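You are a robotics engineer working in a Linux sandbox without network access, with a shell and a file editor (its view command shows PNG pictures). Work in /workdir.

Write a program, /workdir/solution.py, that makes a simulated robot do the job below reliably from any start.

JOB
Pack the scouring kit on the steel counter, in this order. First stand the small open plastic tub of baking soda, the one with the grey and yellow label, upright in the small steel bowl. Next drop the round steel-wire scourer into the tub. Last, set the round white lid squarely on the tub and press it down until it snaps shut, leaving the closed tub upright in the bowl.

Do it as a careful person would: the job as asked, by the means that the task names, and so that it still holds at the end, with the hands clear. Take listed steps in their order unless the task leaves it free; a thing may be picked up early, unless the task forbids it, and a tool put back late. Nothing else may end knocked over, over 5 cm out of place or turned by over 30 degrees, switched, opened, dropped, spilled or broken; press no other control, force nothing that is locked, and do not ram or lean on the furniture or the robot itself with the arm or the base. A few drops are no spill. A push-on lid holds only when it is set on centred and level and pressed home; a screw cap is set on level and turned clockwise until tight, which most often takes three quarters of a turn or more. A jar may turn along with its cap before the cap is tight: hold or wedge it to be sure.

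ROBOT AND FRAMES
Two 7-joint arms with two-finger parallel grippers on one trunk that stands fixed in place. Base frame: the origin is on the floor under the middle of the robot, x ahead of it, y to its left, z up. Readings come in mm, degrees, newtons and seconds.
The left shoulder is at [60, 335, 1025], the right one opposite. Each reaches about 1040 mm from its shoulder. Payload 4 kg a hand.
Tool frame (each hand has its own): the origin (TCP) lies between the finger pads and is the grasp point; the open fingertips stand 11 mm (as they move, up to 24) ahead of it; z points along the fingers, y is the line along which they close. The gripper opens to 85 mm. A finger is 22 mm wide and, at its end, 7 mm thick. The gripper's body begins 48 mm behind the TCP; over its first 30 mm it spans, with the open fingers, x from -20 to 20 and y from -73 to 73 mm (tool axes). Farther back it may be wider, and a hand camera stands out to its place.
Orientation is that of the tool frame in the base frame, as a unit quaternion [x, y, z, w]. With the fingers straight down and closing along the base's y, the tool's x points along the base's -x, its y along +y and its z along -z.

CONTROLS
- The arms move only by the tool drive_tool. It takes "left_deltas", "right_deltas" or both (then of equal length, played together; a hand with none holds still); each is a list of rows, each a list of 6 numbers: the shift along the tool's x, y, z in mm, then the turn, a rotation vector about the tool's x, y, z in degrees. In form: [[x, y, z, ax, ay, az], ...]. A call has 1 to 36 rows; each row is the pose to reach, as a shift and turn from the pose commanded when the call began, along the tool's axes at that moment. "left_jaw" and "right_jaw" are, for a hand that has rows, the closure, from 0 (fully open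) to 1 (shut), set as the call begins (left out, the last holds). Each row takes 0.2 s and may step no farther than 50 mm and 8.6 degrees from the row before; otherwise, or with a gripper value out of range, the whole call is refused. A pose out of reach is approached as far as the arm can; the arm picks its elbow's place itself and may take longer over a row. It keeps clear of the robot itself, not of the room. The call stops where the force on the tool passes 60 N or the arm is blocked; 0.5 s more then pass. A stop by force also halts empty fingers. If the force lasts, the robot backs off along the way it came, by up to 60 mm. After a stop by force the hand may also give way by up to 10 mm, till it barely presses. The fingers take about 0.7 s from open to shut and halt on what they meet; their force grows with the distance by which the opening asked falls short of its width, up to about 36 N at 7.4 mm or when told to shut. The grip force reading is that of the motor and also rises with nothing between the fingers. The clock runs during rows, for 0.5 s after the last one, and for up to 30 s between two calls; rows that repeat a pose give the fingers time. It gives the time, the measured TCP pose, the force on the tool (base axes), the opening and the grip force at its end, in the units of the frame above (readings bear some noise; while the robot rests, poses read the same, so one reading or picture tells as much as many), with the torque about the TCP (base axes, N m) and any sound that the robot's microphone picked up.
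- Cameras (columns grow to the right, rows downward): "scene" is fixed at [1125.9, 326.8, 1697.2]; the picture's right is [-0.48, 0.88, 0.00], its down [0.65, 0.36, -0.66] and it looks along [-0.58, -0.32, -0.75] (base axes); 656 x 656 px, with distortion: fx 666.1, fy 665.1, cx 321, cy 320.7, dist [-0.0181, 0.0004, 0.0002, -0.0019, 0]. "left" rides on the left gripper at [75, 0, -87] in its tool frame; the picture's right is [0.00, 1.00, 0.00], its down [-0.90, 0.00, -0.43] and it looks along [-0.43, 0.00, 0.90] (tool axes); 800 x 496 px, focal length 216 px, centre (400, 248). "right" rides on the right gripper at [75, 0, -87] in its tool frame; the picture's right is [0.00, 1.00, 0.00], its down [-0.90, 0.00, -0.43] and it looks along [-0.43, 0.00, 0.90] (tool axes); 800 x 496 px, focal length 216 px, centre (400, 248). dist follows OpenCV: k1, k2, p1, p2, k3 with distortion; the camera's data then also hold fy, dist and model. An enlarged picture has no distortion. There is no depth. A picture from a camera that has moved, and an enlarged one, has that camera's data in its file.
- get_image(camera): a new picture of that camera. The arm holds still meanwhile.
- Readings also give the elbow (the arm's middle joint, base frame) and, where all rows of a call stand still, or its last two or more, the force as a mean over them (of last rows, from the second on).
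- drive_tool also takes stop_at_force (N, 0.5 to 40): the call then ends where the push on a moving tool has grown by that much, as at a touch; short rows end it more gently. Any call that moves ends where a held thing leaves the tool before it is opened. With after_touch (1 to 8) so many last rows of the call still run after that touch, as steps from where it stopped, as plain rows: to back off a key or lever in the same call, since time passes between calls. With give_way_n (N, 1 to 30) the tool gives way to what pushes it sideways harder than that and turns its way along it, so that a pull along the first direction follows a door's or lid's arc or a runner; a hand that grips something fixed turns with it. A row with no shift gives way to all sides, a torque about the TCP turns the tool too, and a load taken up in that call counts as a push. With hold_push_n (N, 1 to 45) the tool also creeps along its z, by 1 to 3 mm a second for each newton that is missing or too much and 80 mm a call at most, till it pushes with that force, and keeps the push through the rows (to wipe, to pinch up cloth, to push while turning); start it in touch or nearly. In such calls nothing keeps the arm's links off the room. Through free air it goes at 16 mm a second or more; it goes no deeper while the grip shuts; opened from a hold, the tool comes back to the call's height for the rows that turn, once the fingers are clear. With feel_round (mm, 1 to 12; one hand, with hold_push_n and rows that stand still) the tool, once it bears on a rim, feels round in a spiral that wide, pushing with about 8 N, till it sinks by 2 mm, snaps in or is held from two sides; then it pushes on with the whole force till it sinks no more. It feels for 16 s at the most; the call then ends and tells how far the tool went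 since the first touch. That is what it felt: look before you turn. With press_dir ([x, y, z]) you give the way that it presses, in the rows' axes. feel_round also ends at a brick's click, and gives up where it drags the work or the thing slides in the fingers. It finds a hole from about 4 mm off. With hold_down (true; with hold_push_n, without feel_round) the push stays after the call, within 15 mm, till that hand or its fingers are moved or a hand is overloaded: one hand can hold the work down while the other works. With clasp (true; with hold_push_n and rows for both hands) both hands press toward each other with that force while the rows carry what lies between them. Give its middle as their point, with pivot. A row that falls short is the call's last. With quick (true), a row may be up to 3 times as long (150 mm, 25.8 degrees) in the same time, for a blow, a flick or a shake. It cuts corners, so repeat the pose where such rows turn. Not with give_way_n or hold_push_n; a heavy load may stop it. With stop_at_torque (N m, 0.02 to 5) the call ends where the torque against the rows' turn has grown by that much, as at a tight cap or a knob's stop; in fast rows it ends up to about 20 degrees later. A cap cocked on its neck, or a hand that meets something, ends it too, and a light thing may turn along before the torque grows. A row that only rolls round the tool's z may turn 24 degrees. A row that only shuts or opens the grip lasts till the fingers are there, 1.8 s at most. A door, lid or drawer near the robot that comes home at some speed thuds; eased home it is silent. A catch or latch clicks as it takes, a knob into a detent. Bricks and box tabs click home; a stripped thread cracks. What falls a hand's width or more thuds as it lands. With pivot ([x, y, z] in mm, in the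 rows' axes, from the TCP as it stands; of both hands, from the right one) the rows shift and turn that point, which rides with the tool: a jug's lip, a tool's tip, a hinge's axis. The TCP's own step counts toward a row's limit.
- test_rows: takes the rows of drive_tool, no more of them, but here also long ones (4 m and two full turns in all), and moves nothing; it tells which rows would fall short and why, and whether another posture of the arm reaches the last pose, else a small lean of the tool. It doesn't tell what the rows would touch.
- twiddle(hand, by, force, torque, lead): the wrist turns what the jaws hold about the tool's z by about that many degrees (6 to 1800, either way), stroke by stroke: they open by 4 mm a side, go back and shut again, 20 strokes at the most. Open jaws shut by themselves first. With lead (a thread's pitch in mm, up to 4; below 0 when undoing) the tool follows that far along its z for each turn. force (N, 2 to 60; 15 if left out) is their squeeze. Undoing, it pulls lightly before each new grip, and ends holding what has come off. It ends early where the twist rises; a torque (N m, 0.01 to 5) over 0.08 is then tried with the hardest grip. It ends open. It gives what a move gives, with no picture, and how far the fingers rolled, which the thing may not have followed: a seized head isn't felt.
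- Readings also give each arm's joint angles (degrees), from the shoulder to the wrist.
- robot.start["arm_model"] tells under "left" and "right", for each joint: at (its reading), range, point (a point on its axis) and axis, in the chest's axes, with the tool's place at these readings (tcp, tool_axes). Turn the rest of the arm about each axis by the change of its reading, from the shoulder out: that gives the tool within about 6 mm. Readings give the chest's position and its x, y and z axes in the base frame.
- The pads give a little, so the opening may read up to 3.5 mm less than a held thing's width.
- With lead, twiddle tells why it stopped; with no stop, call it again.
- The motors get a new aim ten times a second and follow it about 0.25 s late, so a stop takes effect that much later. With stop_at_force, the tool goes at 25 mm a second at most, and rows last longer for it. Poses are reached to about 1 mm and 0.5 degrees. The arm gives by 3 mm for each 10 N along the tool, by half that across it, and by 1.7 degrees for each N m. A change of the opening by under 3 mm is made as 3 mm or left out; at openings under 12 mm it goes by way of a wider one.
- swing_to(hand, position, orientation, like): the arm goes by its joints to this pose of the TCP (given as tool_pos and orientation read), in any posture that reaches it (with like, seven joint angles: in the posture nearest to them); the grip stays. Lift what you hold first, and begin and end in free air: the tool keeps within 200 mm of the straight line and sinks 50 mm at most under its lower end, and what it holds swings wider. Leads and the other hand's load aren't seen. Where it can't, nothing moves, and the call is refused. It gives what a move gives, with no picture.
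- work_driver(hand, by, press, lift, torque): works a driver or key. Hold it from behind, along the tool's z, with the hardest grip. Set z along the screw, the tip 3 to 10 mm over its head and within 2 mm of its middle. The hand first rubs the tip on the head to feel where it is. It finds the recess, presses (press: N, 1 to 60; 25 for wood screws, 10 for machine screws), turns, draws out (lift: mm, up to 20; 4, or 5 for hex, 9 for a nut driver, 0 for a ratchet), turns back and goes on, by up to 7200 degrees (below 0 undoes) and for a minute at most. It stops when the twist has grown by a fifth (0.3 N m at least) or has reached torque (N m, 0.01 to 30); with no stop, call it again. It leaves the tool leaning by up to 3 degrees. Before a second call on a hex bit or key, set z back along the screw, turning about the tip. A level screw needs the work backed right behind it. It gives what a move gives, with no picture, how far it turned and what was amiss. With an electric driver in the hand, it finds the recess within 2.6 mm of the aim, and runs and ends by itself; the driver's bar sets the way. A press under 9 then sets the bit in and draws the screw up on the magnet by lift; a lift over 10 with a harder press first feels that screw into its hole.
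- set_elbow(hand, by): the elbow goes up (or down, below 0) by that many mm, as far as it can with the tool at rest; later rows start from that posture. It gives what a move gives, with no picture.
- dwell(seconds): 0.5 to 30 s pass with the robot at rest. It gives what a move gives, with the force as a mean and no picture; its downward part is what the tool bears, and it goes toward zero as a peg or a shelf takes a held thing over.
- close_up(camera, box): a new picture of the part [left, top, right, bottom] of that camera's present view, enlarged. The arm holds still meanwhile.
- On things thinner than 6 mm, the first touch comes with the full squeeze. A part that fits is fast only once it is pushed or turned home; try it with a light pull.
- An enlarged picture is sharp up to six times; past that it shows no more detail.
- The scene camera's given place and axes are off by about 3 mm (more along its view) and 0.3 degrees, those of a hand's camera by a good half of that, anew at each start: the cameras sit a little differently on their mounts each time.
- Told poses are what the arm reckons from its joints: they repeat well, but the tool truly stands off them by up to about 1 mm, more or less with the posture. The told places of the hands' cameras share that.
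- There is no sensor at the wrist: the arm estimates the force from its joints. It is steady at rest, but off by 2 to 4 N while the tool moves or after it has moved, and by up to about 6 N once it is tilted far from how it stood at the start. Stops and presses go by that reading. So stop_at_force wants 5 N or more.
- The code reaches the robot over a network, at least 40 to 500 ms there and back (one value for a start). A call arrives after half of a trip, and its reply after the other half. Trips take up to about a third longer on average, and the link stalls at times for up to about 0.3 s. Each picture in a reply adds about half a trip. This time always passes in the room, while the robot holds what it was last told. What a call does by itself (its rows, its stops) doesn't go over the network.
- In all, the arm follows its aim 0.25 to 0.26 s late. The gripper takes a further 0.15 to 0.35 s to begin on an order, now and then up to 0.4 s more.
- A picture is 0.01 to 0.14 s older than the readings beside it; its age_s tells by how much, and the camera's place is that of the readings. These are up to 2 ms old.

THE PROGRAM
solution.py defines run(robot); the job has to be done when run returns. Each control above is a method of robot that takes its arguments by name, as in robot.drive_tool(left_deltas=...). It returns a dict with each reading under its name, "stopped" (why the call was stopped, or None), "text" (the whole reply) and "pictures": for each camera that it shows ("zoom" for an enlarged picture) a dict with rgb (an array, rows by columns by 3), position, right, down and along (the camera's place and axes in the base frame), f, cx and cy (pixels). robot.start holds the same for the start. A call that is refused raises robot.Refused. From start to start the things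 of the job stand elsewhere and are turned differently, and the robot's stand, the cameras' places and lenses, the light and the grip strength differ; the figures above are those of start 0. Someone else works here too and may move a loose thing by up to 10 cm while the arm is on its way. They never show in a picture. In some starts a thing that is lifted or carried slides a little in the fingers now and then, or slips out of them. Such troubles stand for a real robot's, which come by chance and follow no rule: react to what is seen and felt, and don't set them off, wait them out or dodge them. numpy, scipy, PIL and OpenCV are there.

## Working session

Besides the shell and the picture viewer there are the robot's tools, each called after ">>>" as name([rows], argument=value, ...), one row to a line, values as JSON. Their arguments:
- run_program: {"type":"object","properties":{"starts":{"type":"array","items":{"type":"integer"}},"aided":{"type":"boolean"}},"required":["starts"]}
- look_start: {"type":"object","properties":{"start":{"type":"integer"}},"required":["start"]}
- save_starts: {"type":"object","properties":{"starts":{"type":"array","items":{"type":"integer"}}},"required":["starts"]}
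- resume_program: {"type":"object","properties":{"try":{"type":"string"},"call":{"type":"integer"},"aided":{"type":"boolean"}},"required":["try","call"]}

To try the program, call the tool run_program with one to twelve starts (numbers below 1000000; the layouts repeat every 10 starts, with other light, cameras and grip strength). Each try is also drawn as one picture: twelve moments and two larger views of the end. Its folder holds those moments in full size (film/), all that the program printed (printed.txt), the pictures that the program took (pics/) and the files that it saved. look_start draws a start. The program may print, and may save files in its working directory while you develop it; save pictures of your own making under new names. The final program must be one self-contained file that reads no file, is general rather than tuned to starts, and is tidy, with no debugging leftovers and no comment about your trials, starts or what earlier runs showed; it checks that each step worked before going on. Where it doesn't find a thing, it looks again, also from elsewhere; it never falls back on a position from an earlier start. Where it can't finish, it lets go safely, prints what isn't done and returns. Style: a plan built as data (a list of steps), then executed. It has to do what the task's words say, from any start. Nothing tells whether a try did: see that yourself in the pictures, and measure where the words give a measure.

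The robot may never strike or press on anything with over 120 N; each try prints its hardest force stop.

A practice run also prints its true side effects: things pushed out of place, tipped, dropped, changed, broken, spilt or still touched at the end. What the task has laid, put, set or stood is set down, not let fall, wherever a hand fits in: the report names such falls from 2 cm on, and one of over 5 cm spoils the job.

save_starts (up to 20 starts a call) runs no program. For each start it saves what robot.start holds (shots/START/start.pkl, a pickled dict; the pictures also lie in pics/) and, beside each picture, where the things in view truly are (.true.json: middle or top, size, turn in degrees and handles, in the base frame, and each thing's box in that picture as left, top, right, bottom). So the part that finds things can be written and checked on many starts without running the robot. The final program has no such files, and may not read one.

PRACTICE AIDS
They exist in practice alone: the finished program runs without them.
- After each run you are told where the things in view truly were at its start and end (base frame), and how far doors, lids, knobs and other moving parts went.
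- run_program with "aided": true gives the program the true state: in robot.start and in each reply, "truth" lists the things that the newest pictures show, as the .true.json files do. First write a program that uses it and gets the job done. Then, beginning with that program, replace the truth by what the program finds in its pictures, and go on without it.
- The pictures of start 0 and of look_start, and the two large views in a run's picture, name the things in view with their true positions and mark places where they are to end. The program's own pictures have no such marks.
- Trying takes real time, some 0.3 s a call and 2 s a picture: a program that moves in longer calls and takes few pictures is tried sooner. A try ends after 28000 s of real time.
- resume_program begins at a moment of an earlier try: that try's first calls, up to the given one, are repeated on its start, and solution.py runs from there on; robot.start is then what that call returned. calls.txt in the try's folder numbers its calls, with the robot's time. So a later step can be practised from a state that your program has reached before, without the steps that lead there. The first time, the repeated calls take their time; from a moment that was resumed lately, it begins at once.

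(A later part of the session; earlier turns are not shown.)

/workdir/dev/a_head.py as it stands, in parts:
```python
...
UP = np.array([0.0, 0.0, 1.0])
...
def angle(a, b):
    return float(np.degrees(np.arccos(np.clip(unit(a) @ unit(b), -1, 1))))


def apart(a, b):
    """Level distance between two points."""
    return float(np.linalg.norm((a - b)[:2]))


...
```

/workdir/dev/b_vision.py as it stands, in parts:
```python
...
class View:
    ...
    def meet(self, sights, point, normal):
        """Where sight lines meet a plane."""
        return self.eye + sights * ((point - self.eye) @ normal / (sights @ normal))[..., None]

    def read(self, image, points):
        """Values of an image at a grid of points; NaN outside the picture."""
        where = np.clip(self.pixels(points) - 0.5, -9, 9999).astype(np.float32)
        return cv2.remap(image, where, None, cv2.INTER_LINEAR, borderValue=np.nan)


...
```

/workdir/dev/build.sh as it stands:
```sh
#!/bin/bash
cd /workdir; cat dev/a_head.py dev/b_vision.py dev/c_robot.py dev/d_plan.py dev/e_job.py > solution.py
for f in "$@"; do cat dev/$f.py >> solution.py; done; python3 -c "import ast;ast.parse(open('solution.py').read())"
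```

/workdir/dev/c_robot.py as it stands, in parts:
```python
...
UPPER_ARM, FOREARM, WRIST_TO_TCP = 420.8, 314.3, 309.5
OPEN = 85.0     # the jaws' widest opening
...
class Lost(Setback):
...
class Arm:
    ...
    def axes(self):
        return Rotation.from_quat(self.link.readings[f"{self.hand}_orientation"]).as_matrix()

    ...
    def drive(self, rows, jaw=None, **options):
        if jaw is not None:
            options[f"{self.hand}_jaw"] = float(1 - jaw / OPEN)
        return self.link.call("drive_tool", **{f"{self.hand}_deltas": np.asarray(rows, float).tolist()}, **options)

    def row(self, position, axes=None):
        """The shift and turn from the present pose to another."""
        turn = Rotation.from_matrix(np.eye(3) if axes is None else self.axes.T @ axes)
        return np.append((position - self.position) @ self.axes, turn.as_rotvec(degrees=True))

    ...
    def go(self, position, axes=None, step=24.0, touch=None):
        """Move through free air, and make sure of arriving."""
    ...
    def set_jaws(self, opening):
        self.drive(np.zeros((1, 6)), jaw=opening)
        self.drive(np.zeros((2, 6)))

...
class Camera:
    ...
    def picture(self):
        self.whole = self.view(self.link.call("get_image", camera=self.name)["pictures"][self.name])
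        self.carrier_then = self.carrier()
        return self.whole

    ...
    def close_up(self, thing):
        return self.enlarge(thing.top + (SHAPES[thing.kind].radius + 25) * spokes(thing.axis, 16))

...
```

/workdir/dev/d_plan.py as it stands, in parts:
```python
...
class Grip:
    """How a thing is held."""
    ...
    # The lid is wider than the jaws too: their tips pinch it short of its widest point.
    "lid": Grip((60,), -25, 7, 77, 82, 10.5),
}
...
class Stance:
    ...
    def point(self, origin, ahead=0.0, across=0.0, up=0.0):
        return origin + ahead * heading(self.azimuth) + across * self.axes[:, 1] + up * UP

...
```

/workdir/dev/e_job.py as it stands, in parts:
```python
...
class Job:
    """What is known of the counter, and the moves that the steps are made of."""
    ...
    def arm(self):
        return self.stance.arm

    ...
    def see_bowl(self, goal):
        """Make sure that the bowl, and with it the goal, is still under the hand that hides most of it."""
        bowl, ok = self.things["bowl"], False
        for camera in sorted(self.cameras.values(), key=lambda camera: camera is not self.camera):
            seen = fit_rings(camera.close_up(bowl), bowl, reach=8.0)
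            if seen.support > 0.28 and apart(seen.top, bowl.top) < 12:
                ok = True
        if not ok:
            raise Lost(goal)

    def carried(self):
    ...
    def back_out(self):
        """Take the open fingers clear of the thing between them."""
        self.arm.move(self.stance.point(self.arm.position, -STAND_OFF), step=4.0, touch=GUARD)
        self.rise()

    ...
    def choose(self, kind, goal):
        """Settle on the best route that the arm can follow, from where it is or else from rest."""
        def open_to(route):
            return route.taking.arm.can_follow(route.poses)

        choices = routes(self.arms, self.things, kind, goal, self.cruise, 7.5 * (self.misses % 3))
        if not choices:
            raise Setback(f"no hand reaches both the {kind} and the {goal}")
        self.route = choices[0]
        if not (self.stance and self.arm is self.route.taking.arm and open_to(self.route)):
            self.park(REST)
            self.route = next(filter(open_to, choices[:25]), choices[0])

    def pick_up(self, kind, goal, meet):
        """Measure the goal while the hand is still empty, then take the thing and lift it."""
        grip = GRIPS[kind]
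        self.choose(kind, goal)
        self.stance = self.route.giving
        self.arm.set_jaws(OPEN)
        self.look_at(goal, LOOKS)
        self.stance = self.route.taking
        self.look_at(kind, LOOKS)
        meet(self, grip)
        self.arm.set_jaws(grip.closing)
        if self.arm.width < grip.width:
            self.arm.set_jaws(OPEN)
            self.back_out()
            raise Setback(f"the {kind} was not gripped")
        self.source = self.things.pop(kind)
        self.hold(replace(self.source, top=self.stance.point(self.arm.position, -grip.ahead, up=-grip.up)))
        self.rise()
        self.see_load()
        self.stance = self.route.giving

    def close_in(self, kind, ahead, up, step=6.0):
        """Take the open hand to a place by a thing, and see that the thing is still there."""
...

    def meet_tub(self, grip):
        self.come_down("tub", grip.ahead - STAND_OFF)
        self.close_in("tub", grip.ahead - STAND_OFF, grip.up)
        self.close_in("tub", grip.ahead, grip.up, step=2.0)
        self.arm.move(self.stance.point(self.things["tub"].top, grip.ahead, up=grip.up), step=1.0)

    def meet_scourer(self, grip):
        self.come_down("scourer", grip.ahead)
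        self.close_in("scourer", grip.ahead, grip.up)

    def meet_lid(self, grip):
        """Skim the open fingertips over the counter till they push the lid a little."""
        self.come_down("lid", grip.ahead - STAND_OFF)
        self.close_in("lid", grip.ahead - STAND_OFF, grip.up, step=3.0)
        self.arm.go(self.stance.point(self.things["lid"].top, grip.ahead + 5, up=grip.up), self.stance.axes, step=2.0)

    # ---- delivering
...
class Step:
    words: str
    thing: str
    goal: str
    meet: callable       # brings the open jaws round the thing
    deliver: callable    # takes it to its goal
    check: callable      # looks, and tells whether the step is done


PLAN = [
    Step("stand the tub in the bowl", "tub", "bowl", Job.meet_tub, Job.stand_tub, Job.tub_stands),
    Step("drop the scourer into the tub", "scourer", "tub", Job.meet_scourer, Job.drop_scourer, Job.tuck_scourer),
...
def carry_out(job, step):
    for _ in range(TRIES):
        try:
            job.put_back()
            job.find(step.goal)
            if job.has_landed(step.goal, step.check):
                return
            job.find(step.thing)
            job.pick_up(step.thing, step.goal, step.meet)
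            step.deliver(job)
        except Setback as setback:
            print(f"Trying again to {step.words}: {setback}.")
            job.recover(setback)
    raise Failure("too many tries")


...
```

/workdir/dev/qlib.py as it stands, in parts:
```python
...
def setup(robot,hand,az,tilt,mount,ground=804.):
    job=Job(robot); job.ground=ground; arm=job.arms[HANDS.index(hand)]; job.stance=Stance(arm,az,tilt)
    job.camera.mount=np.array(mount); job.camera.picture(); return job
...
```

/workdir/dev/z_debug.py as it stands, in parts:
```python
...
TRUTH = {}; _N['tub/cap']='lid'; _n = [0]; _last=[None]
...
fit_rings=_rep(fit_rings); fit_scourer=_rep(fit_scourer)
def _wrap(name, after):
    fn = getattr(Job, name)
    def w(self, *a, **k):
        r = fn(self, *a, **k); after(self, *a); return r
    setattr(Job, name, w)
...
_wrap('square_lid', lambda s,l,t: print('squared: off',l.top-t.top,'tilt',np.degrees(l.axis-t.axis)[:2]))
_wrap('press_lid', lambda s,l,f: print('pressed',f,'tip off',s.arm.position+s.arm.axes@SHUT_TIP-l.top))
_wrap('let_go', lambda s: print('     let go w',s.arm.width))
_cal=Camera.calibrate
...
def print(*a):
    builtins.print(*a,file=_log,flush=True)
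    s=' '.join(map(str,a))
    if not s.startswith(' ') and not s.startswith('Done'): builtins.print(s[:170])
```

View /workdir/v.png

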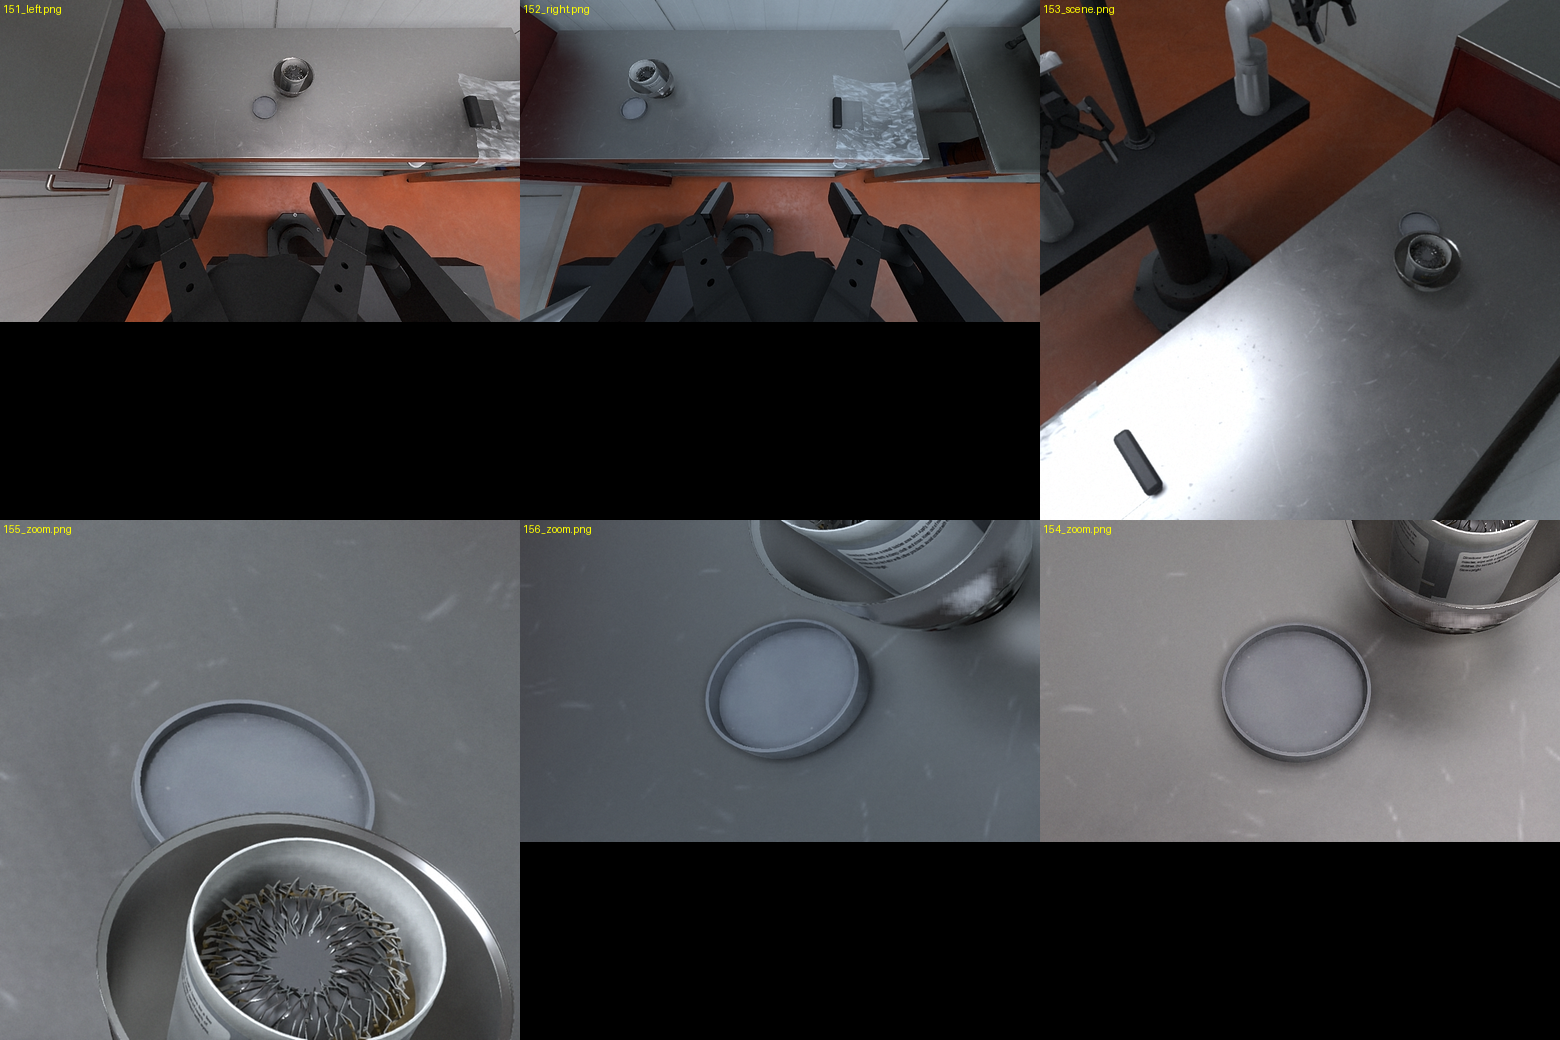

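```bash
cd /workdir; python3 - <<'E'
import re
p='dev/e_job.py'; s=open(p).read()
def rep(a,b):
    global s
    assert s.count(a)==1,a
    s=s.replace(a,b)
rep('''        bowl, ok = self.things["bowl"], False
        for camera in sorted(self.cameras.values(), key=lambda camera: camera is not self.camera):
            seen = fit_rings(camera.close_up(bowl), bowl, reach=8.0)
            if seen.support > 0.28 and apart(seen.top, bowl.top) < 12:
                ok = True
        if not ok:
            raise Lost(goal)
''','''        bowl = self.things["bowl"]
        for camera in sorted(self.cameras.values(), key=lambda camera: camera is not self.camera):
            seen = fit_rings(camera.close_up(bowl), bowl, reach=8.0)
            if seen.support > 0.28 and apart(seen.top, bowl.top) < (8 if camera is self.camera else 14):
                return
        raise Lost(goal)
''')
rep('7.5 * (self.misses % 3)','11.25 * (self.misses % 2)')
rep('''        meet(self, grip)
        self.arm.set_jaws(grip.closing)
        if self.arm.width < grip.width:
            self.arm.set_jaws(OPEN)
            self.back_out()
''','''        if not grasp(self, grip):
            self.back_out()
''')
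rep('def pick_up(self, kind, goal, meet)','def pick_up(self, kind, goal, grasp)')
rep('''    def meet_tub(self, grip):''','''    def close_jaws(self, grip):
        """Tells whether the jaws closed on a thing as they should; if not, they open again."""
        self.arm.set_jaws(grip.closing)
        gripped = self.arm.width >= grip.width
        if not gripped:
            self.arm.set_jaws(OPEN)
        return gripped

    def grasp_tub(self, grip):''')
rep('''up=grip.up), step=1.0)

    def meet_scourer''','''up=grip.up), step=1.0)
        return self.close_jaws(grip)

    def grasp_scourer''')
rep('''        self.close_in("scourer", grip.ahead, grip.up)
''','''        self.close_in("scourer", grip.ahead, grip.up)
        return self.close_jaws(grip)
''')
rep('''    def meet_lid(self, grip):
        """Skim the open fingertips over the counter till they push the lid a little."""''','''    def grasp_lid(self, grip):
        """Skim the open fingertips over the counter till they push the lid a little, and pinch it."""''')
rep('''        self.arm.go(self.stance.point(self.things["lid"].top, grip.ahead + 5, up=grip.up), self.stance.axes, step=2.0)
''','''        for push in (5, 13):
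            place = self.stance.point(self.things["lid"].top, grip.ahead + push, up=grip.up)
            self.arm.go(place, self.stance.axes, step=2.0)
            if self.close_jaws(grip):
                return True
        return False
''')
s=s.replace('Job.meet_','Job.grasp_').replace('step.meet','step.grasp')
rep('meet: callable       # brings the open jaws round the thing','grasp: callable      # closes the jaws on the thing, and tells whether they hold it')
open(p,'w').write(s)
p='dev/d_plan.py'; s=open(p).read()
rep('Grip((60,), -25, 7, 77, 82, 10.5)','Grip((60,), -25, 7.5, 77, 83, 10.5)')
open(p,'w').write(s)
p='dev/z_debug.py'; s=open(p).read()
rep("_wrap('let_go'","_cj=Job.close_jaws\ndef _dcj(s,g):\n    s.arm.set_jaws(g.closing); w=s.arm.width; print(' ' if w>=g.width else 'pinch',w,s.link.readings[s.arm.hand+'_grip_force'],TRUTH.get('lid',{}).get('yaw'),s.stance.azimuth); return _cj(s,g)\nJob.close_jaws=_dcj\n_wrap('let_go'")
rep("print('pressed',f","print(' pressed' if f==36 else 'pressed',f")
open(p,'w').write(s)
E
dev/build.sh z_debug
```

```text
(no output)
```

>>> run_program(starts=[29,31,32,33,34,35,36,37,38,39,40,41], aided=true)

```text
start 29: the program ran to its end; ended at 267 s after 146 calls; force stops 0; side effects: none; picture: runs/030_start29/film.png
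truly, at the start (base frame, mm): baking soda tub middle [731.0, -91.0, 847.0], turned -61.0 degrees; small steel bowl middle [928.0, 161.0, 839.0], turned 102.0 degrees; steel scourer middle [853.0, -106.0, 822.0], turned -32.0 degrees; lid middle [639.0, 250.0, 809.0], turned -90.0 degrees
truly, at the end (base frame, mm): baking soda tub middle [922.0, 163.0, 853.0], turned -38.0 degrees; small steel bowl middle [922.0, 163.0, 839.0], turned 102.0 degrees; steel scourer middle [923.0, 162.0, 851.0]
squared: off [0.5 1.8 5. ] tilt [-0.8  3.5]
END snap True ('tub', [922.0, 163.0, 853.0], 1) ('bowl', [922.0, 163.0, 839.0], 0) ('lid', [921.0, 163.0, 895.0], 1)

start 31: the program ran to its end; ended at 223 s after 139 calls; force stops 0; side effects: none; picture: runs/030_start31/film.png
truly, at the start (base frame, mm): baking soda tub middle [802.0, -23.0, 847.0], turned -34.0 degrees; small steel bowl middle [534.0, 158.0, 839.0], turned -38.0 degrees; steel scourer middle [649.0, -311.0, 822.0], turned 45.0 degrees
truly, at the end (base frame, mm): baking soda tub middle [531.0, 156.0, 853.0], turned -36.0 degrees; small steel bowl middle [531.0, 156.0, 839.0], turned -39.0 degrees; steel scourer middle [529.0, 155.0, 852.0]
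unreachable right right hand would fall short: row 2 (row 2: the arm would meet the robot's body; short by 126.0 mm and 13.0 degrees; anot
END snap True ('tub', [531.0, 156.0, 853.0], 1) ('bowl', [531.0, 156.0, 839.0], 0) ('lid', [530.0, 155.0, 895.0], 1)

start 32: the program ran to its end; ended at 214 s after 136 calls; force stops 0; side effects: none; picture: runs/030_start32/film.png
truly, at the start (base frame, mm): baking soda tub middle [797.0, -9.0, 847.0], turned -98.0 degrees; small steel bowl middle [808.0, 171.0, 839.0], turned 39.0 degrees; steel scourer middle [540.0, -329.0, 822.0], turned 13.0 degrees; lid middle [539.0, 300.0, 809.0], turned -90.0 degrees
truly, at the end (base frame, mm): baking soda tub middle [802.0, 172.0, 853.0], turned -98.0 degrees; small steel bowl middle [802.0, 172.0, 839.0], turned 39.0 degrees; steel scourer middle [802.0, 172.0, 870.0]
END snap True ('tub', [802.0, 172.0, 853.0], 0) ('bowl', [802.0, 172.0, 839.0], 0) ('lid', [802.0, 173.0, 895.0], 0)

start 33: the program ran to its end; ended at 479 s after 428 calls; force stops 0; side effects: none; picture: runs/030_start33/film.png
truly, at the start (base frame, mm): baking soda tub middle [654.0, -219.0, 847.0], turned -14.0 degrees; small steel bowl middle [810.0, 90.0, 839.0], turned -25.0 degrees; steel scourer middle [670.0, -90.0, 822.0], turned 31.0 degrees; lid middle [513.0, 200.0, 809.0], turned -90.0 degrees
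truly, at the end (base frame, mm): baking soda tub middle [806.0, 91.0, 853.0], turned 9.0 degrees; small steel bowl middle [806.0, 91.0, 839.0], turned -24.0 degrees; steel scourer middle [801.0, 90.0, 851.0]
Trying again to drop the scourer into the tub: the scourer is not where it was.
Trying again to snap the lid onto the tub: the lid slipped out of the fingers.
pinch 77.2 0.1 -91.0 45.0
pinch 77.5 0.4 -91.0 45.0
Trying again to snap the lid onto the tub: the lid was not gripped.
Trying again to snap the lid onto the tub: the lid is not where it was.
Trying again to snap the lid onto the tub: the right hand was stopped on its way.
Trying again to snap the lid onto the tub: the lid is not where it was.
Trying again to snap the lid onto the tub: the lid is not where it was.
Trying again to snap the lid onto the tub: the lid is not where it was.
Trying again to snap the lid onto the tub: the lid is not where it was.
Not done (too many tries): snap the lid onto the tub
END snap False ('tub', [806.0, 91.0, 853.0], 1) ('bowl', [806.0, 91.0, 839.0], 0) ('lid', [821.0, 103.0, 898.0], 9)

start 34: the program ran to its end; ended at 218 s after 146 calls; force stops 0; side effects: none; picture: runs/030_start34/film.png
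truly, at the start (base frame, mm): baking soda tub middle [693.0, 85.0, 847.0], turned -143.0 degrees; small steel bowl middle [865.0, 295.0, 839.0], turned -118.0 degrees; steel scourer middle [824.0, -186.0, 822.0], turned -128.0 degrees
truly, at the end (base frame, mm): baking soda tub middle [861.0, 295.0, 853.0], turned -142.0 degrees; small steel bowl middle [861.0, 295.0, 839.0], turned -117.0 degrees; steel scourer middle [860.0, 295.0, 866.0]
squared: off [-0.2 -0.8  5.3] tilt [-4.  -0.8]
END snap True ('tub', [861.0, 295.0, 853.0], 0) ('bowl', [861.0, 295.0, 839.0], 0) ('lid', [861.0, 295.0, 895.0], 0)

start 35: the program ran to its end; ended at 214 s after 137 calls; force stops 0; side effects: none; picture: runs/030_start35/film.png
truly, at the start (base frame, mm): baking soda tub middle [620.0, 0.0, 847.0], turned -171.0 degrees; small steel bowl middle [763.0, -36.0, 839.0], turned -91.0 degrees; steel scourer middle [762.0, -475.0, 822.0], turned 82.0 degrees; lid middle [668.0, 200.0, 809.0], turned -90.0 degrees
truly, at the end (base frame, mm): baking soda tub middle [759.0, -33.0, 853.0], turned -172.0 degrees; small steel bowl middle [760.0, -33.0, 839.0], turned -92.0 degrees; steel scourer middle [758.0, -33.0, 857.0]
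END snap True ('tub', [759.0, -33.0, 853.0], 1) ('bowl', [760.0, -33.0, 839.0], 0) ('lid', [759.0, -33.0, 895.0], 1)

start 36: the program ran to its end; ended at 136 s after 83 calls; force stops 0; side effects: small steel bowl was pushed out of place; tub is still touched; picture: runs/030_start36/film.png
truly, at the start (base frame, mm): baking soda tub middle [968.0, -35.0, 847.0], turned -25.0 degrees; small steel bowl middle [771.0, 132.0, 839.0], turned -29.0 degrees; steel scourer middle [814.0, -54.0, 822.0], turned 29.0 degrees
truly, at the end (base frame, mm): baking soda tub middle [968.0, -35.0, 848.0], turned -24.0 degrees; small steel bowl middle [670.0, 216.0, 839.0], turned -29.0 degrees; steel scourer middle [814.0, -54.0, 822.0], turned 29.0 degrees; lid middle [742.0, 300.0, 809.0], turned -90.0 degrees; baked arepa middle [813.0, 35.0, 466.0]
Trying again to stand the tub in the bowl: the bowl is not where it was.
Trying again to stand the tub in the bowl: the right hand fell short of its aim.
Trying again to stand the tub in the bowl: the right hand fell short of its aim.
Trying again to stand the tub in the bowl: the right hand was stopped on its way.
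Trying again to stand the tub in the bowl: the right hand fell short of its aim.
Trying again to stand the tub in the bowl: the right hand was stopped on its way.
Trying again to stand the tub in the bowl: the right hand fell short of its aim.
Trying again to stand the tub in the bowl: the right hand was stopped on its way.
Not done (too many tries): stand the tub in the bowl; drop the scourer into the tub; snap the lid onto the tub
The hands are not clear: the right hand fell short of its aim.

start 37: the program crashed; ended at 756 s after 562 calls; force stops 0; side effects: none; picture: runs/030_start37/film.png
truly, at the start (base frame, mm): baking soda tub middle [827.0, -165.0, 847.0], turned 49.0 degrees; small steel bowl middle [798.0, 170.0, 839.0], turned -80.0 degrees; steel scourer middle [741.0, -327.0, 822.0], turned -34.0 degrees
truly, at the end (base frame, mm): baking soda tub middle [814.0, 178.0, 853.0], turned 71.0 degrees; small steel bowl middle [813.0, 178.0, 839.0], turned -79.0 degrees; lid middle [819.0, 175.0, 895.0], turned -134.0 degrees
pressed 45 tip off [1.3 2.  0.6]
pressed 45 tip off [2.5 2.8 0.6]
squared: off [ 0.7  0.4 -9.1] tilt [-4.2 -2.4]
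squared: off [ 3.4  1.8 -9.8] tilt [-3.5 -2.1]
squared: off [  8.9   6.9 -13.1] tilt [1.7 2.1]
squared: off [ 10.3   9.8 -13.1] tilt [-0.3  3. ]
squared: off [ 10.8  10.4 -13.2] tilt [-1.4  1.9]
squared: off [ 10.7  10.6 -12.7] tilt [-1.7  1.8]
squared: off [ 2.3  2.9 -9.2] tilt [-6.4 -4.5]
squared: off [  8.1   6.5 -10.4] tilt [-3.3 -2.8]
squared: off [  6.8   4.8 -12.8] tilt [-2.6 -2.9]
squared: off [  8.9   5.7 -12.7] tilt [-1.4 -2. ]
squared: off [  8.    5.7 -12.9] tilt [-1.5 -2.2]
pressed 45 tip off [2.7 3.6 0.2]
squared: off [  7.9   5.8 -12.8] tilt [-1.5 -2.1]
squared: off [ 14.9   6.5 -12.9] tilt [ 1.4 -2.5]
squared: off [ 10.6  -2.4 -12.6] tilt [-1.1 -8.7]
squared: off [  0.4  -0.7 -10. ] tilt [-6.9 -8.5]
squared: off [ 2.4  0.1 -9.9] tilt [-6.4 -8. ]
squared: off [  3.8   1.  -10.1] tilt [-5.5 -7. ]
squared: off [ 10.6  -3.1 -10.7] tilt [-4.4 -7.7]
Trying again to snap the lid onto the tub: the tub is not where it was.
squared: off [ 2.5 -2.3 -3.2] tilt [ 6.  -2.8]
squared: off [ 2.5 -2.4 -3. ] tilt [ 5.7 -2.9]
squared: off [ 2.  -2.2 -3.2] tilt [ 5.6 -2.9]
Trying again to snap the lid onto the tub: the bowl is not where it was.
Traceback (most recent call last):
  File "solution.py", line 1054, in run
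    carry_out(job, undone[0])
    ~~~~~~~~~^^^^^^^^^^^^^^^^
  File "solution.py", line 1038, in carry_out
    if job.has_landed(step.goal, step.check):
       ~~~~~~~~~~~~~~^^^^^^^^^^^^^^^^^^^^^^^
  File "solution.py", line 992, in has_landed
    landed = check(self)
  File "solution.py", line 973, in shut_lid
    if not self.upright_in_bowl(lid, 8.0):
           ~~~~~~~~~~~~~~~~~~~~^^^^^^^^^^
  File "solution.py", line 933, in upright_in_bowl
    return apart(thing.top, self.look_at("bowl", SIDE_LOOKS).top) < 16 and thing.lean < lean
                            ~~~~~~~~~~~~^^^^^^^^^^^^^^^^^^^^
  File "solution.py", line 716, in look_at
    seen = self.look_for(self.things[kind], looks, lean=0.05 if kind == "bowl" else 5.0)
                         ~~~~~~~~~~~^^^^^^
KeyError: 'bowl'

start 38: the program ran to its end; ended at 277 s after 153 calls; force stops 0; side effects: none; picture: runs/030_start38/film.png
truly, at the start (base frame, mm): baking soda tub middle [712.0, -172.0, 847.0], turned 130.0 degrees; small steel bowl middle [762.0, 263.0, 839.0], turned -17.0 degrees; steel scourer middle [421.0, -304.0, 822.0], turned 135.0 degrees; lid middle [518.0, 250.0, 809.0], turned -90.0 degrees
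truly, at the end (base frame, mm): baking soda tub middle [757.0, 264.0, 853.0], turned 152.0 degrees; small steel bowl middle [757.0, 264.0, 839.0], turned -17.0 degrees; steel scourer middle [756.0, 263.0, 856.0]
Trying again to drop the scourer into the tub: the scourer is not where it was.
END snap True ('tub', [757.0, 264.0, 853.0], 1) ('bowl', [757.0, 264.0, 839.0], 0) ('lid', [757.0, 264.0, 895.0], 1)

start 39: the program ran to its end; ended at 544 s after 374 calls; force stops 0; side effects: none; picture: runs/030_start39/film.png
truly, at the start (base frame, mm): baking soda tub middle [731.0, -91.0, 847.0], turned -61.0 degrees; small steel bowl middle [928.0, 161.0, 839.0], turned 102.0 degrees; steel scourer middle [853.0, -106.0, 822.0], turned -32.0 degrees
truly, at the end (base frame, mm): baking soda tub middle [929.0, 162.0, 853.0], turned -36.0 degrees; small steel bowl middle [929.0, 163.0, 839.0], turned 104.0 degrees; steel scourer middle [930.0, 162.0, 849.0]
pressed 45 tip off [ 2.8  1.1 -0.1]
pressed 45 tip off [2.7 1.7 0.9]
squared: off [-3.8  1.1 -9.6] tilt [-7.2  1.3]
squared: off [ 2.  -0.  -9.1] tilt [-5.6  0.7]
squared: off [ 6.  -0.2 -9.3] tilt [-4.3  0.3]
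squared: off [-3.  -0.1 -6.2] tilt [-8.3  0.6]
squared: off [ 2.8 -0.2 -7. ] tilt [-7.5  0.8]
pressed 45 tip off [ 5.1 -1.5  0.2]
pressed 45 tip off [ 5.6 -0.8  0.7]
squared: off [-3.7 -0.3 -8.4] tilt [-8.1  1. ]
squared: off [ 1.7 -1.7 -9.1] tilt [-6.7  0.4]
squared: off [ 5.8 -2.  -9.3] tilt [-6.   0.1]
pressed 45 tip off [ 4.2 -1.6  0.6]
END snap True ('tub', [929.0, 162.0, 853.0], 7) ('bowl', [929.0, 163.0, 839.0], 0) ('lid', [934.0, 161.0, 895.0], 7)

start 40: the program ran to its end; ended at 242 s after 148 calls; force stops 0; side effects: none; picture: runs/030_start40/film.png
truly, at the start (base frame, mm): baking soda tub middle [787.0, -154.0, 847.0], turned -60.0 degrees; small steel bowl middle [851.0, 103.0, 839.0], turned -41.0 degrees; steel scourer middle [667.0, -2.0, 822.0], turned 145.0 degrees
truly, at the end (base frame, mm): baking soda tub middle [846.0, 99.0, 853.0], turned -38.0 degrees; small steel bowl middle [846.0, 99.0, 839.0], turned -42.0 degrees; steel scourer middle [848.0, 99.0, 847.0]
squared: off [0.9 1.7 5.1] tilt [-1.4  3.1]
END snap True ('tub', [846.0, 99.0, 853.0], 1) ('bowl', [846.0, 99.0, 839.0], 0) ('lid', [846.0, 99.0, 895.0], 1)

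start 41: the program ran to its end; ended at 268 s after 147 calls; force stops 0; side effects: none; picture: runs/030_start41/film.png
truly, at the start (base frame, mm): baking soda tub middle [802.0, -23.0, 847.0], turned -35.0 degrees; small steel bowl middle [534.0, 158.0, 839.0], turned -38.0 degrees; steel scourer middle [649.0, -311.0, 822.0], turned 45.0 degrees; lid middle [600.0, 334.0, 809.0], turned -90.0 degrees
truly, at the end (base frame, mm): baking soda tub middle [529.0, 155.0, 853.0], turned -34.0 degrees; small steel bowl middle [529.0, 155.0, 839.0], turned -38.0 degrees; steel scourer middle [530.0, 154.0, 853.0]
unreachable right right hand would fall short: row 2 (row 2: the arm would meet the robot's body; short by 119.0 mm and 12.0 degrees; anot
squared: off [0.4 0.7 6. ] tilt [-4.8  1.6]
END snap True ('tub', [529.0, 155.0, 853.0], 1) ('bowl', [529.0, 155.0, 839.0], 0) ('lid', [529.0, 154.0, 895.0], 1)
```

```bash
cd /workdir
echo 33; awk '/route \(.lid/{c++} c>=1' runs/030_start33/log.txt | cut -c1-170 | head -44; echo; echo 36; cut -c1-210 runs/030_start36/log.txt | sed -n 7,40p
```

```text
33
 [106] route ('lid', 'tub') right 33.75 33.75 60 cost 1.1 ground 805.9
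   [110] see tub 0.99 [805.8  91.2 854.3] lean [-0.2  0.6] err [-0.2  0.2  1.3] tilt 1 
   [112] see lid 1.00 [514.  200.7 808.4] lean [-0.2 -0.1] err [ 1.   0.7 -0.6] tilt 0 
   [115] see lid 1.00 [513.7 200.6 808.4] lean [-0.2 -0.1] err [ 0.7  0.6 -0.6] tilt 0 
   [117] see lid 1.00 [513.6 200.8 808.7] lean [-0.2 -0.1] err [ 0.6  0.8 -0.3] tilt 0 
  84.8 31.7 -90.0 33.75
   [123] stop [496.8, 189.2, 897.0] F [0.0, 1.8, -2.6] w 77.2 0.3 the held thing left the tool; the comman 
   [124] see lid 0.17 [511.8 147.7 882.4] lean [-6.7  3. ] err [ -4.2 -55.3  73.4] tilt 0 
Trying again to snap the lid onto the tub: the lid slipped out of the fingers.
   [129] see lid 1.00 [517.4 203.7 808.3] lean [-0. -0.] err [ 1.4  0.7 -0.7] tilt 0 
 [130] route ('lid', 'tub') right 45.0 22.5 60 cost 1.1 ground 805.9
   [134] see tub 0.97 [806.2  91.4 854.4] lean [-0.2  0.7] err [0.2 0.4 1.4] tilt 1 
   [136] see lid 1.00 [517.6 204.  808. ] lean [-0.2 -0.1] err [ 1.6  1.  -1. ] tilt 0 
   [139] see lid 1.00 [517.  203.8 808.9] lean [-0.2 -0.1] err [ 1.   0.8 -0.1] tilt 0 
   [141] see lid 1.00 [516.5 204.1 808.6] lean [-0.2 -0.1] err [ 0.5  1.1 -0.4] tilt 0 
pinch 77.2 0.1 -91.0 45.0
pinch 77.5 0.4 -91.0 45.0
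Trying again to snap the lid onto the tub: the lid was not gripped.
 [158] route ('lid', 'tub') right 56.25 33.75 60 cost 1.1 ground 805.9
   [162] see tub 0.98 [806.1  91.  854.1] lean [-0.2  0.6] err [ 0.1 -0.   1.1] tilt 1 
   [164] see lid 0.26 [529.9 212.  821. ] lean [ 8.3 -3.2] err [-2.1 -9.  12. ] tilt 0 
   [166] see lid 0.14 [516.  200.9 833. ] lean [3.4 1.5] err [-16.  -20.1  24. ] tilt 0 
   [168] see lid 0.26 [526.6 215.3 807.2] lean [9.2 2.3] err [-5.4 -5.7 -1.8] tilt 0 
   [170] see lid 0.25 [497.1 202.2 863.6] lean [12.6 10.1] err [-34.9 -18.8  54.6] tilt 0 
Trying again to snap the lid onto the tub: the lid is not where it was.
   [174] see lid 0.97 [533.4 221.9 808.7] lean [-0. -0.] err [ 1.4  0.9 -0.3] tilt 0 
 [175] route ('lid', 'tub') right 56.25 33.75 60 cost 1.0 ground 805.9
   [179] see tub 0.97 [806.2  91.3 854.3] lean [-0.2  0.6] err [0.2 0.3 1.3] tilt 1 
   [181] see lid 1.00 [533.2 222.2 807.9] lean [-0.1 -0.1] err [ 1.2  1.2 -1.1] tilt 0 
   [184] see lid 1.00 [532.8 221.9 808.3] lean [-0.1 -0.1] err [ 0.8  0.9 -0.7] tilt 0 
   [186] see lid 1.00 [532.8 221.9 808.7] lean [-0.1 -0.1] err [ 0.8  0.9 -0.3] tilt 0 
  85.3 30.4 -91.0 56.25
   [193] see lid 1.00 [536.  226.2 959.1] lean [-0.1 -0.1] err [0.  1.2 0.1] tilt 0 
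     load [25.2 -0.3 -7.7] w 85.3 gf 30.3
   [195] see lid 1.00 [808.5  93.5 956.5] lean [ 0.1 -0.4] err [ 0.5  0.5 -0.5] tilt 0 
     load [28.1  0.2 -9.8] w 82.4 gf 21.9
   [196] stop [784.0, 77.4, 948.8] F [-0.4, 0.7, -0.8] w 75.3 0.1 the held thing left the tool; the comman 
Trying again to snap the lid onto the tub: the right hand was stopped on its way.
   [198] see lid 0.40 [798.7  89.5 949.7] lean [5.5 5. ] err [-22.3 -13.5  51.7] tilt 9 
     load [28.1  0.3 -9.8] w 78.3 gf 0.0
   [200] see lid 0.11 [530.3 226.4 959.8] lean [-1.2  2.6] err [-290.7  123.4   61.8] tilt 9 
     load [ 28.    0.2 -10. ] w 78.3 gf 0.0
   [202] see lid 0.12 [523.5 196.  824. ] lean [-2.2  3. ] err [-297.5   93.   -74. ] tilt 9 
     load [28.2  0.2 -9.7] w 78.3 gf 0.0

36
 [14] route ('tub', 'bowl') right 11.25 33.75 54 cost 1.5 ground 804.8
   [19] see bowl 1.00 [769.8 132.  837.9] lean [ 0. -0.] err [-1.2  0.  -1.1] tilt 0 
   [21] see tub 1.00 [967.5 -34.8 845.4] lean [ 0.4 -0. ] err [-0.5  0.2 -1.6] tilt 0 
   [24] see tub 0.91 [967.5 -34.7 845.5] lean [ 0.5 -0. ] err [-0.5  0.3 -1.5] tilt 0 
   [26] see tub 0.98 [967.3 -34.8 845.4] lean [ 0.5 -0.1] err [-0.7  0.2 -1.6] tilt 0 
   [28] see tub 0.93 [967.5 -35.  845.4] lean [1.  0.3] err [-0.5 -0.  -1.6] tilt 0 
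  82.5 28.5 -90.0 11.25
   [34] stop [951.2, -40.1, 870.5] F [-2.0, 2.1, -3.6] w 82.5 28.1 the arm was blocked; the commanded pose  
   [35] see tub 0.93 [955.9 -39.8 851. ] lean [6.5 2.2] err [-0.1  0.2  1. ] tilt 6 
     load [ 9.7 -0.1 23. ] w 82.5 gf 28.1
   [37] see tub 0.92 [770.  132.4 850.3] lean [0.1 0.2] err [-1.   0.4 -0.7] tilt 1 
     load [ 7.2  0.2 24. ] w 82.5 gf 28.1
   [39] see tub 0.91 [770.  132.  866.1] lean [-0.4  0.1] err [-1.   0.  -0.9] tilt 2 
     load [ 7.   0.  24.1] w 82.5 gf 28.2
   see_bowl
   [40] see bowl 0.38 [781.2 144.2 832.6] lean [0. 0.] err [111.2 -71.8  -6.4] tilt 0 
   [41] see bowl 0.19 [772.6 122.5 838.3] lean [ 0. -0.] err [102.6 -93.5  -0.7] tilt 0 
   [42] see bowl 0.11 [768.  132.5 834.3] lean [0. 0.] err [ 98.  -83.5  -4.7] tilt 0 
Trying again to stand the tub in the bowl: the bowl is not where it was.
   [44] see tub 0.90 [770.1 131.1 951.6] lean [-0.4  0.1] err [-0.9  0.1 -0.4] tilt 2 
     load [ 7.   0.2 24. ] w 82.5 gf 28.0
   [46] see tub 0.95 [967.6 -36.7 949.8] lean [ 0.3 -0.1] err [ 0.6 -0.7  1.8] tilt 1 
     load [ 6.8  0.5 23.9] w 82.5 gf 28.2
Trying again to stand the tub in the bowl: the right hand fell short of its aim.
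   [49] stop [949.4, -40.6, 868.0] F [-1.0, 3.0, -2.2] w 82.5 28.3 the arm was blocked; the commanded pose  
   [50] see tub 0.93 [954.1 -40.1 848.6] lean [6.3 2. ] err [-0.9 -0.1 -1.4] tilt 6 
     load [ 9.6 -0.1 23. ] w 82.5 gf 28.3
Trying again to stand the tub in the bowl: the right hand fell short of its aim.
   [53] stop [950.5, -40.8, 867.7] F [0.3, 0.9, -2.3] w 82.5 29.2 the arm was blocked; the commanded pose  
   [54] see tub 0.94 [955.2 -40.5 848.4] lean [5.6 2.4] err [-0.8 -0.5 -2.6] tilt 5 
     load [ 9.1 -0.3 23.2] w 82.5 gf 29.2
   [56] see tub 0.94 [967.7 -34.3 846.5] lean [0.7 0.3] err [-0.3  0.7 -0.5] tilt 0 
     load [ 7.4  0.2 24.1] w 82.5 gf 29.1
   [57] stop [958.9, -37.4, 864.5] F [-0.8, 2.9, -1.4] w 82.5 28.3 the arm was blocked; the commanded pose  
```

```bash
cd /workdir; for s in 37 39; do echo $s; grep -E "bare" runs/030_start$s/log.txt; awk '/route \(.lid/{c++} c>=1' runs/030_start$s/log.txt | cut -c1-230 | sed -n 7,27p; done
```

```text
37
   bare 0.04 [792.0, 171.0, 881.0] 908.0
   bare 0.26 [790.0, 170.0, 866.0] 900.0
   [110] see lid 1.00 [626.9 305.3 959.1] lean [ 0.1 -0.2] err [-0.1  1.3 -0.9] tilt 0 
     load [24.8 -0.3 -8.1] w 85.2 gf 31.2
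   [112] see lid 1.00 [790.  173.3 958.1] lean [0.5 0.3] err [-0.   1.3 -0.9] tilt 1 
     load [24.9 -0.3 -8.4] w 85.2 gf 31.5
   [114] see lid 1.00 [791.3 172.4 916.7] lean [ 0.5 -0.3] err [ 0.3  1.4 -0.3] tilt 1 
     load [24.7 -0.4 -8.4] w 85.2 gf 30.9
   see_bowl
   [115] see bowl 0.30 [789.5 174.9 853.5] lean [ 0. -0.] err [-2.5  3.9 14.5] tilt 0 
     let go w 85.2
   [124] see lid 1.00 [791.9 172.9 895.5] lean [0.8 0.2] err [-0.1  1.9 -0.5] tilt 1 
   [129] stop [780.3, 165.1, 921.4] F [-2.3, 1.3, -0.2] w 0.0 28.7 the arm was blocked; the commanded pose is now the measured one 
 pressed 36 tip off [2.3 1.5 0.2]
   [132] see lid 1.00 [793.  173.7 895.3] lean [ 0.3 -0.1] err [ 1.   1.7 -0.7] tilt 0 
   [137] stop [780.3, 166.4, 921.6] F [-7.9, -1.8, 24.9] w 0.0 25.4 None 
pressed 45 tip off [1.3 2.  0.6]
   [140] see lid 1.00 [793.1 174.  895.1] lean [0.8 0.4] err [ 0.1  2.  -0.9] tilt 1 
   [145] stop [781.7, 167.4, 921.4] F [-2.2, 2.3, 0.4] w 0.0 27.7 the arm was blocked; the commanded pose is now the measured one 
pressed 45 tip off [2.5 2.8 0.6]
   [148] see lid 1.00 [794.6 174.8 895.4] lean [1.6 1. ] err [ 0.6  1.8 -0.6] tilt 2 
 [149] route ('lid', 'tub') right 33.75 33.75 60 cost 4.9 ground 806.2
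   [153] see tub 0.71 [786.2 169.4 870.1] lean [1.3 0.4] err [-6.8 -2.6 17.1] tilt 2 
39
   bare 0.65 [922.0, 163.0, 850.0] 884.0
   bare 0.66 [922.0, 163.0, 850.0] 885.0
   [110] see lid 1.00 [643.8 253.5 960.8] lean [-0.3 -0. ] err [ 0.8 -0.5 -1.2] tilt 0 
     load [25.3  0.1 -7.5] w 85.3 gf 23.0
   [112] see lid 1.00 [920.9 162.3 959.4] lean [-0.1  0.3] err [-0.1  0.3 -0.6] tilt 0 
     load [25.1 -0.  -7.8] w 85.3 gf 23.4
   [114] see lid 1.00 [921.2 163.3 916.7] lean [-0.3  0.2] err [ 0.2  0.3 -1.3] tilt 0 
     load [25.2  0.3 -7.7] w 85.3 gf 23.1
   see_bowl
   [115] see bowl 0.29 [920.  161.6 855.7] lean [-0. -0.] err [-2.  -1.4 16.7] tilt 0 
     let go w 85.3
   [124] see lid 1.00 [921.9 163.6 895.3] lean [-0.6  0. ] err [ 0.9 -0.4 -0.7] tilt 0 
   [129] stop [910.8, 155.6, 921.0] F [-3.3, 3.1, 1.4] w 0.0 16.5 the arm was blocked; the commanded pose is now the measured one 
 pressed 36 tip off [ 2.8  1.4 -0.1]
   [132] see lid 1.00 [923.  163.2 895. ] lean [-0.3  0. ] err [ 1.   0.2 -1. ] tilt 0 
   [137] stop [911.9, 155.1, 920.7] F [-3.0, -0.2, 2.7] w 0.0 14.8 the arm was blocked; the commanded pose is now the measured one 
pressed 45 tip off [ 2.8  1.1 -0.1]
   [140] see lid 1.00 [923.3 163.3 894.7] lean [-0.   0.1] err [ 0.3  0.3 -1.3] tilt 0 
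   [145] stop [912.1, 155.8, 921.4] F [-3.3, 3.5, 1.1] w 0.0 19.1 the arm was blocked; the commanded pose is now the measured one 
pressed 45 tip off [2.7 1.7 0.9]
   [148] see lid 1.00 [923.7 163.9 895.4] lean [0.4 0.1] err [ 0.7 -0.1 -0.6] tilt 1 
 [151] route ('lid', 'tub') left -11.25 -11.25 60 cost 4.8 ground 807.3
   [155] see tub 0.77 [915.1 164.4 870.1] lean [1.1 0.1] err [-6.9  0.4 17.1] tilt 1 
```

```bash
cd /workdir; cat > dev/q7.py <<'E'
def run(robot):
    job=setup(robot,'right',33.75,60,[75,-.8,-85.8]); arm=job.arm
    J=lambda: builtins.print(job.link.readings['right_joint angles'],job.link.readings['right_elbow'],arm.position,job.link.readings['right_contact_force'],'stretch',round(np.linalg.norm(arm.position-WRIST_TO_TCP*arm.axes[:,2]-arm.shoulder)))
    J()
    r=arm.drive(np.zeros((6, 6)), hold_push_n=36, press_dir=(-UP @ arm.axes).tolist()); builtins.print(r['text'][:900]); J()
    job.cameras['scene'].picture()
    r=arm.drive(np.zeros((6, 6)), hold_push_n=36, press_dir=(-UP @ arm.axes).tolist()); builtins.print(r['stopped'],r.get('heard')); J()
    for k in range(6):
        r=arm.drive([arm.row(arm.position-2*UP)]*2); builtins.print(r['stopped'],r.get('heard')); J()
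E
dev/build.sh z_debug qlib q7; sed -n 124,131p runs/030_start39/calls.txt; grep "route" runs/030_start39/log.txt | head -3;  grep -h "stop " runs/030_start{29,31,32,34,35,38,40,41}/log.txt | grep "w 0.0" | cut -c1-150
```

```text
124 192.6 s close_up
125 194.6 s drive_tool
126 195.6 s drive_tool
127 197.2 s drive_tool
128 199.9 s drive_tool
129 202.2 s drive_tool
130 203.6 s drive_tool
131 205.3 s drive_tool
 [14] route ('tub', 'bowl') left -33.75 -11.25 50 cost 0.6 ground 807.3
 [53] route ('scourer', 'tub') left -33.75 -11.25 50 cost 1.1 ground 807.3
 [92] route ('lid', 'tub') right 33.75 33.75 60 cost 1.4 ground 807.3
   [138] stop [910.2, 152.7, 920.1] F [-2.3, -2.3, 4.9] w 0.0 29.4 the arm was blocked; the commanded pose is now the measured one snap
   [131] stop [515.3, 146.2, 919.7] F [-8.3, -6.7, 35.1] w 0.0 16.0 None snap
   [128] stop [788.3, 166.9, 920.2] F [-6.1, -5.4, 25.5] w 0.0 21.0 None snap
   [128] stop [843.2, 296.3, 924.3] F [1.7, 0.4, 1.0] w 0.0 24.9 the force on the tool changed by as much 
   [138] stop [847.2, 296.9, 920.3] F [-6.1, 1.4, 29.5] w 0.0 25.0 None snap
   [129] stop [746.1, -40.7, 919.0] F [-8.4, -2.8, 31.5] w 0.0 31.5 None snap
   [145] stop [745.8, 257.3, 920.6] F [-7.5, 2.1, 18.9] w 0.0 33.8 None snap
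   [130] stop [832.9, 90.3, 924.1] F [3.6, -1.3, -0.3] w 0.0 16.5 the force on the tool changed by as much 
   [140] stop [835.8, 89.3, 920.8] F [3.3, -1.5, -1.4] w 0.0 11.8 the arm was blocked; the commanded pose is now the measured one snap
   [129] stop [513.2, 145.3, 924.2] F [-0.8, -0.8, 1.5] w 0.0 33.3 the force on the tool changed by as much 
   [139] stop [512.9, 143.9, 919.7] F [-11.0, -6.2, 33.8] w 0.0 34.9 None snap
```

>>> resume_program(try="030_start39", call=128, aided=true)

```text
start 39: the program ran to its end; ended at 211 s after 10 calls; force stops 0; side effects: tub/cap is still touched; picture: runs/031_start39/film.png
truly, at the start (base frame, mm): baking soda tub middle [731.0, -91.0, 847.0], turned -61.0 degrees; small steel bowl middle [928.0, 161.0, 839.0], turned 102.0 degrees; steel scourer middle [853.0, -106.0, 822.0], turned -32.0 degrees
truly, at the end (base frame, mm): baking soda tub middle [922.0, 163.0, 853.0], turned -37.0 degrees; small steel bowl middle [922.0, 163.0, 839.0], turned 103.0 degrees; steel scourer middle [922.0, 163.0, 850.0]; lid middle [923.0, 163.0, 896.0], turned -90.0 degrees
[25.8, 73.4, -9.9, 29.8, 0.3, 17.4, 10.4] [424.8, -159.1, 1146.0] [907.1 154.  922.9] [-4.9, 2.6, 0.0] stretch 712
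t: 202.3
left_tool_pos: [330.4, 439.6, 1200.2]
left_orientation: [0.976, 0.0, 0.216, -0.002]
left_contact_force: [-0.3, -1.7, -2.0]
left_mean force: [-0.7, -1.54, -1.88]
left_wrist_torque: [0.3, -0.16, 0.04]
left_grip_width: 0.0
left_grip_force: 20.4
left_joint angles: [-10.2, -20.1, 15.5, 98.5, -5.3, 78.1, 25.9]
left_elbow: [-81.0, 310.1, 1421.0]
right_tool_pos: [911.1, 155.4, 920.7]
right_orientation: [0.817, 0.249, 0.498, -0.151]
right_contact_force: [-4.6, 4.5, 2.1]
right_mean force: [-7.58, 1.93, 11.78]
right_wrist_torque: [-0.2, -0.22, -0.86]
right_grip_width: 0.0
right_grip_force: 18.9
right_joint angles: [25.4, 73.7, -11.0, 32.0, 0.4, 12.3, 11.5]
right_elbow: [426.8, -161.9, 1143.9]
right joints allow a turn about the tool's z of: [220.0, -200.0]
chest position: [0.1, -0.1, 1024.8]
chest axes: [[1.0, 0.0, 0.0], [0.0, 1.0, 0.0], [0.0, 0.0, 1.0]]
stops so far: 1
stopped in row 6 (r
[25.4, 73.7, -11.0, 32.0, 0.4, 12.3, 11.5] [426.8, -161.9, 1143.9] [911.1 155.4 920.7] [-4.6, 4.5, 2.1] stretch 709
stopped in row 6 (right hand): the arm was blocked; the commanded pose is now the measured one None
[24.9, 74.4, -12.5, 33.4, 0.7, 7.6, 12.7] [430.1, -164.0, 1138.9] [915.1 157.3 920.2] [-3.6, 4.1, 2.2] stretch 706
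None None
[24.9, 74.5, -12.5, 33.5, 0.7, 7.2, 12.8] [430.2, -164.9, 1138.9] [915.5 157.3 919.9] [-4.7, 4.0, 3.5] stretch 706
None None
[24.8, 74.5, -12.7, 33.6, 0.7, 7.0, 12.9] [429.8, -164.9, 1138.0] [915.8 157.2 919.6] [-5.5, 3.8, 4.7] stretch 706
None None
[24.8, 74.6, -12.8, 33.6, 0.7, 6.8, 13.0] [429.8, -164.9, 1138.0] [916.  157.3 919.5] [-6.4, 3.5, 6.0] stretch 706
None None
[24.8, 74.6, -12.7, 33.8, 0.7, 6.4, 12.9] [429.8, -164.9, 1138.0] [915.9 157.4 919.4] [-5.8, 3.1, 7.0] stretch 705
None None
[24.8, 74.7, -12.7, 33.8, 0.7, 6.2, 12.9] [429.8, -164.9, 1138.0] [916.1 157.6 919.3] [-6.4, 2.8, 8.5] stretch 705
None None
[24.8, 74.7, -12.9, 34.0, 0.8, 5.8, 13.0] [430.0, -165.1, 1137.0] [916.1 157.6 919.1] [-6.3, 3.3, 9.4] stretch 705
```

```bash
cd /workdir
cat > dev/q7.py <<'E'
def run(robot):
    job=setup(robot,'right',11.25,54,[75,-.8,-85.8]); arm=job.arm
    J=lambda: builtins.print(job.link.readings['right_joint angles'],job.link.readings['right_elbow'],arm.position,job.link.readings['right_contact_force'],'stretch',round(np.linalg.norm(arm.position-WRIST_TO_TCP*arm.axes[:,2]-arm.shoulder)),'tilt',round(angle(arm.axes[:,2],-UP),1))
    J(); job.cameras['scene'].picture()
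    builtins.print(robot.test_rows(right_deltas=[arm.row(arm.position+k*UP).tolist() for k in (5,10,20,50,100)])['text'][:600])
    for k in range(6):
        r=arm.drive([arm.row(arm.position+5*UP)]*2); builtins.print(r['stopped'],r.get('heard')); J()
    job.cameras['scene'].picture()
E
dev/build.sh z_debug qlib q7; grep stance runs/026_start26/log.txt | head -2; sed -n 14,19p runs/030_start36/calls.txt
```

```text
 [12] stance ('tub', 'bowl') right 11.25 54 ground 806.8 joints [  6. -22.  -7. 114.   7.  51. -16.]
 [33] stance ('bowl',) right 30.0 54 ground 806.8 joints [ 72.  38.  34.  99.  14.  -3. -39.]
14 32.6 s test_rows
15 33.6 s drive_tool
16 34.8 s drive_tool
17 41.3 s drive_tool
18 42.3 s drive_tool
19 42.5 s close_up
```

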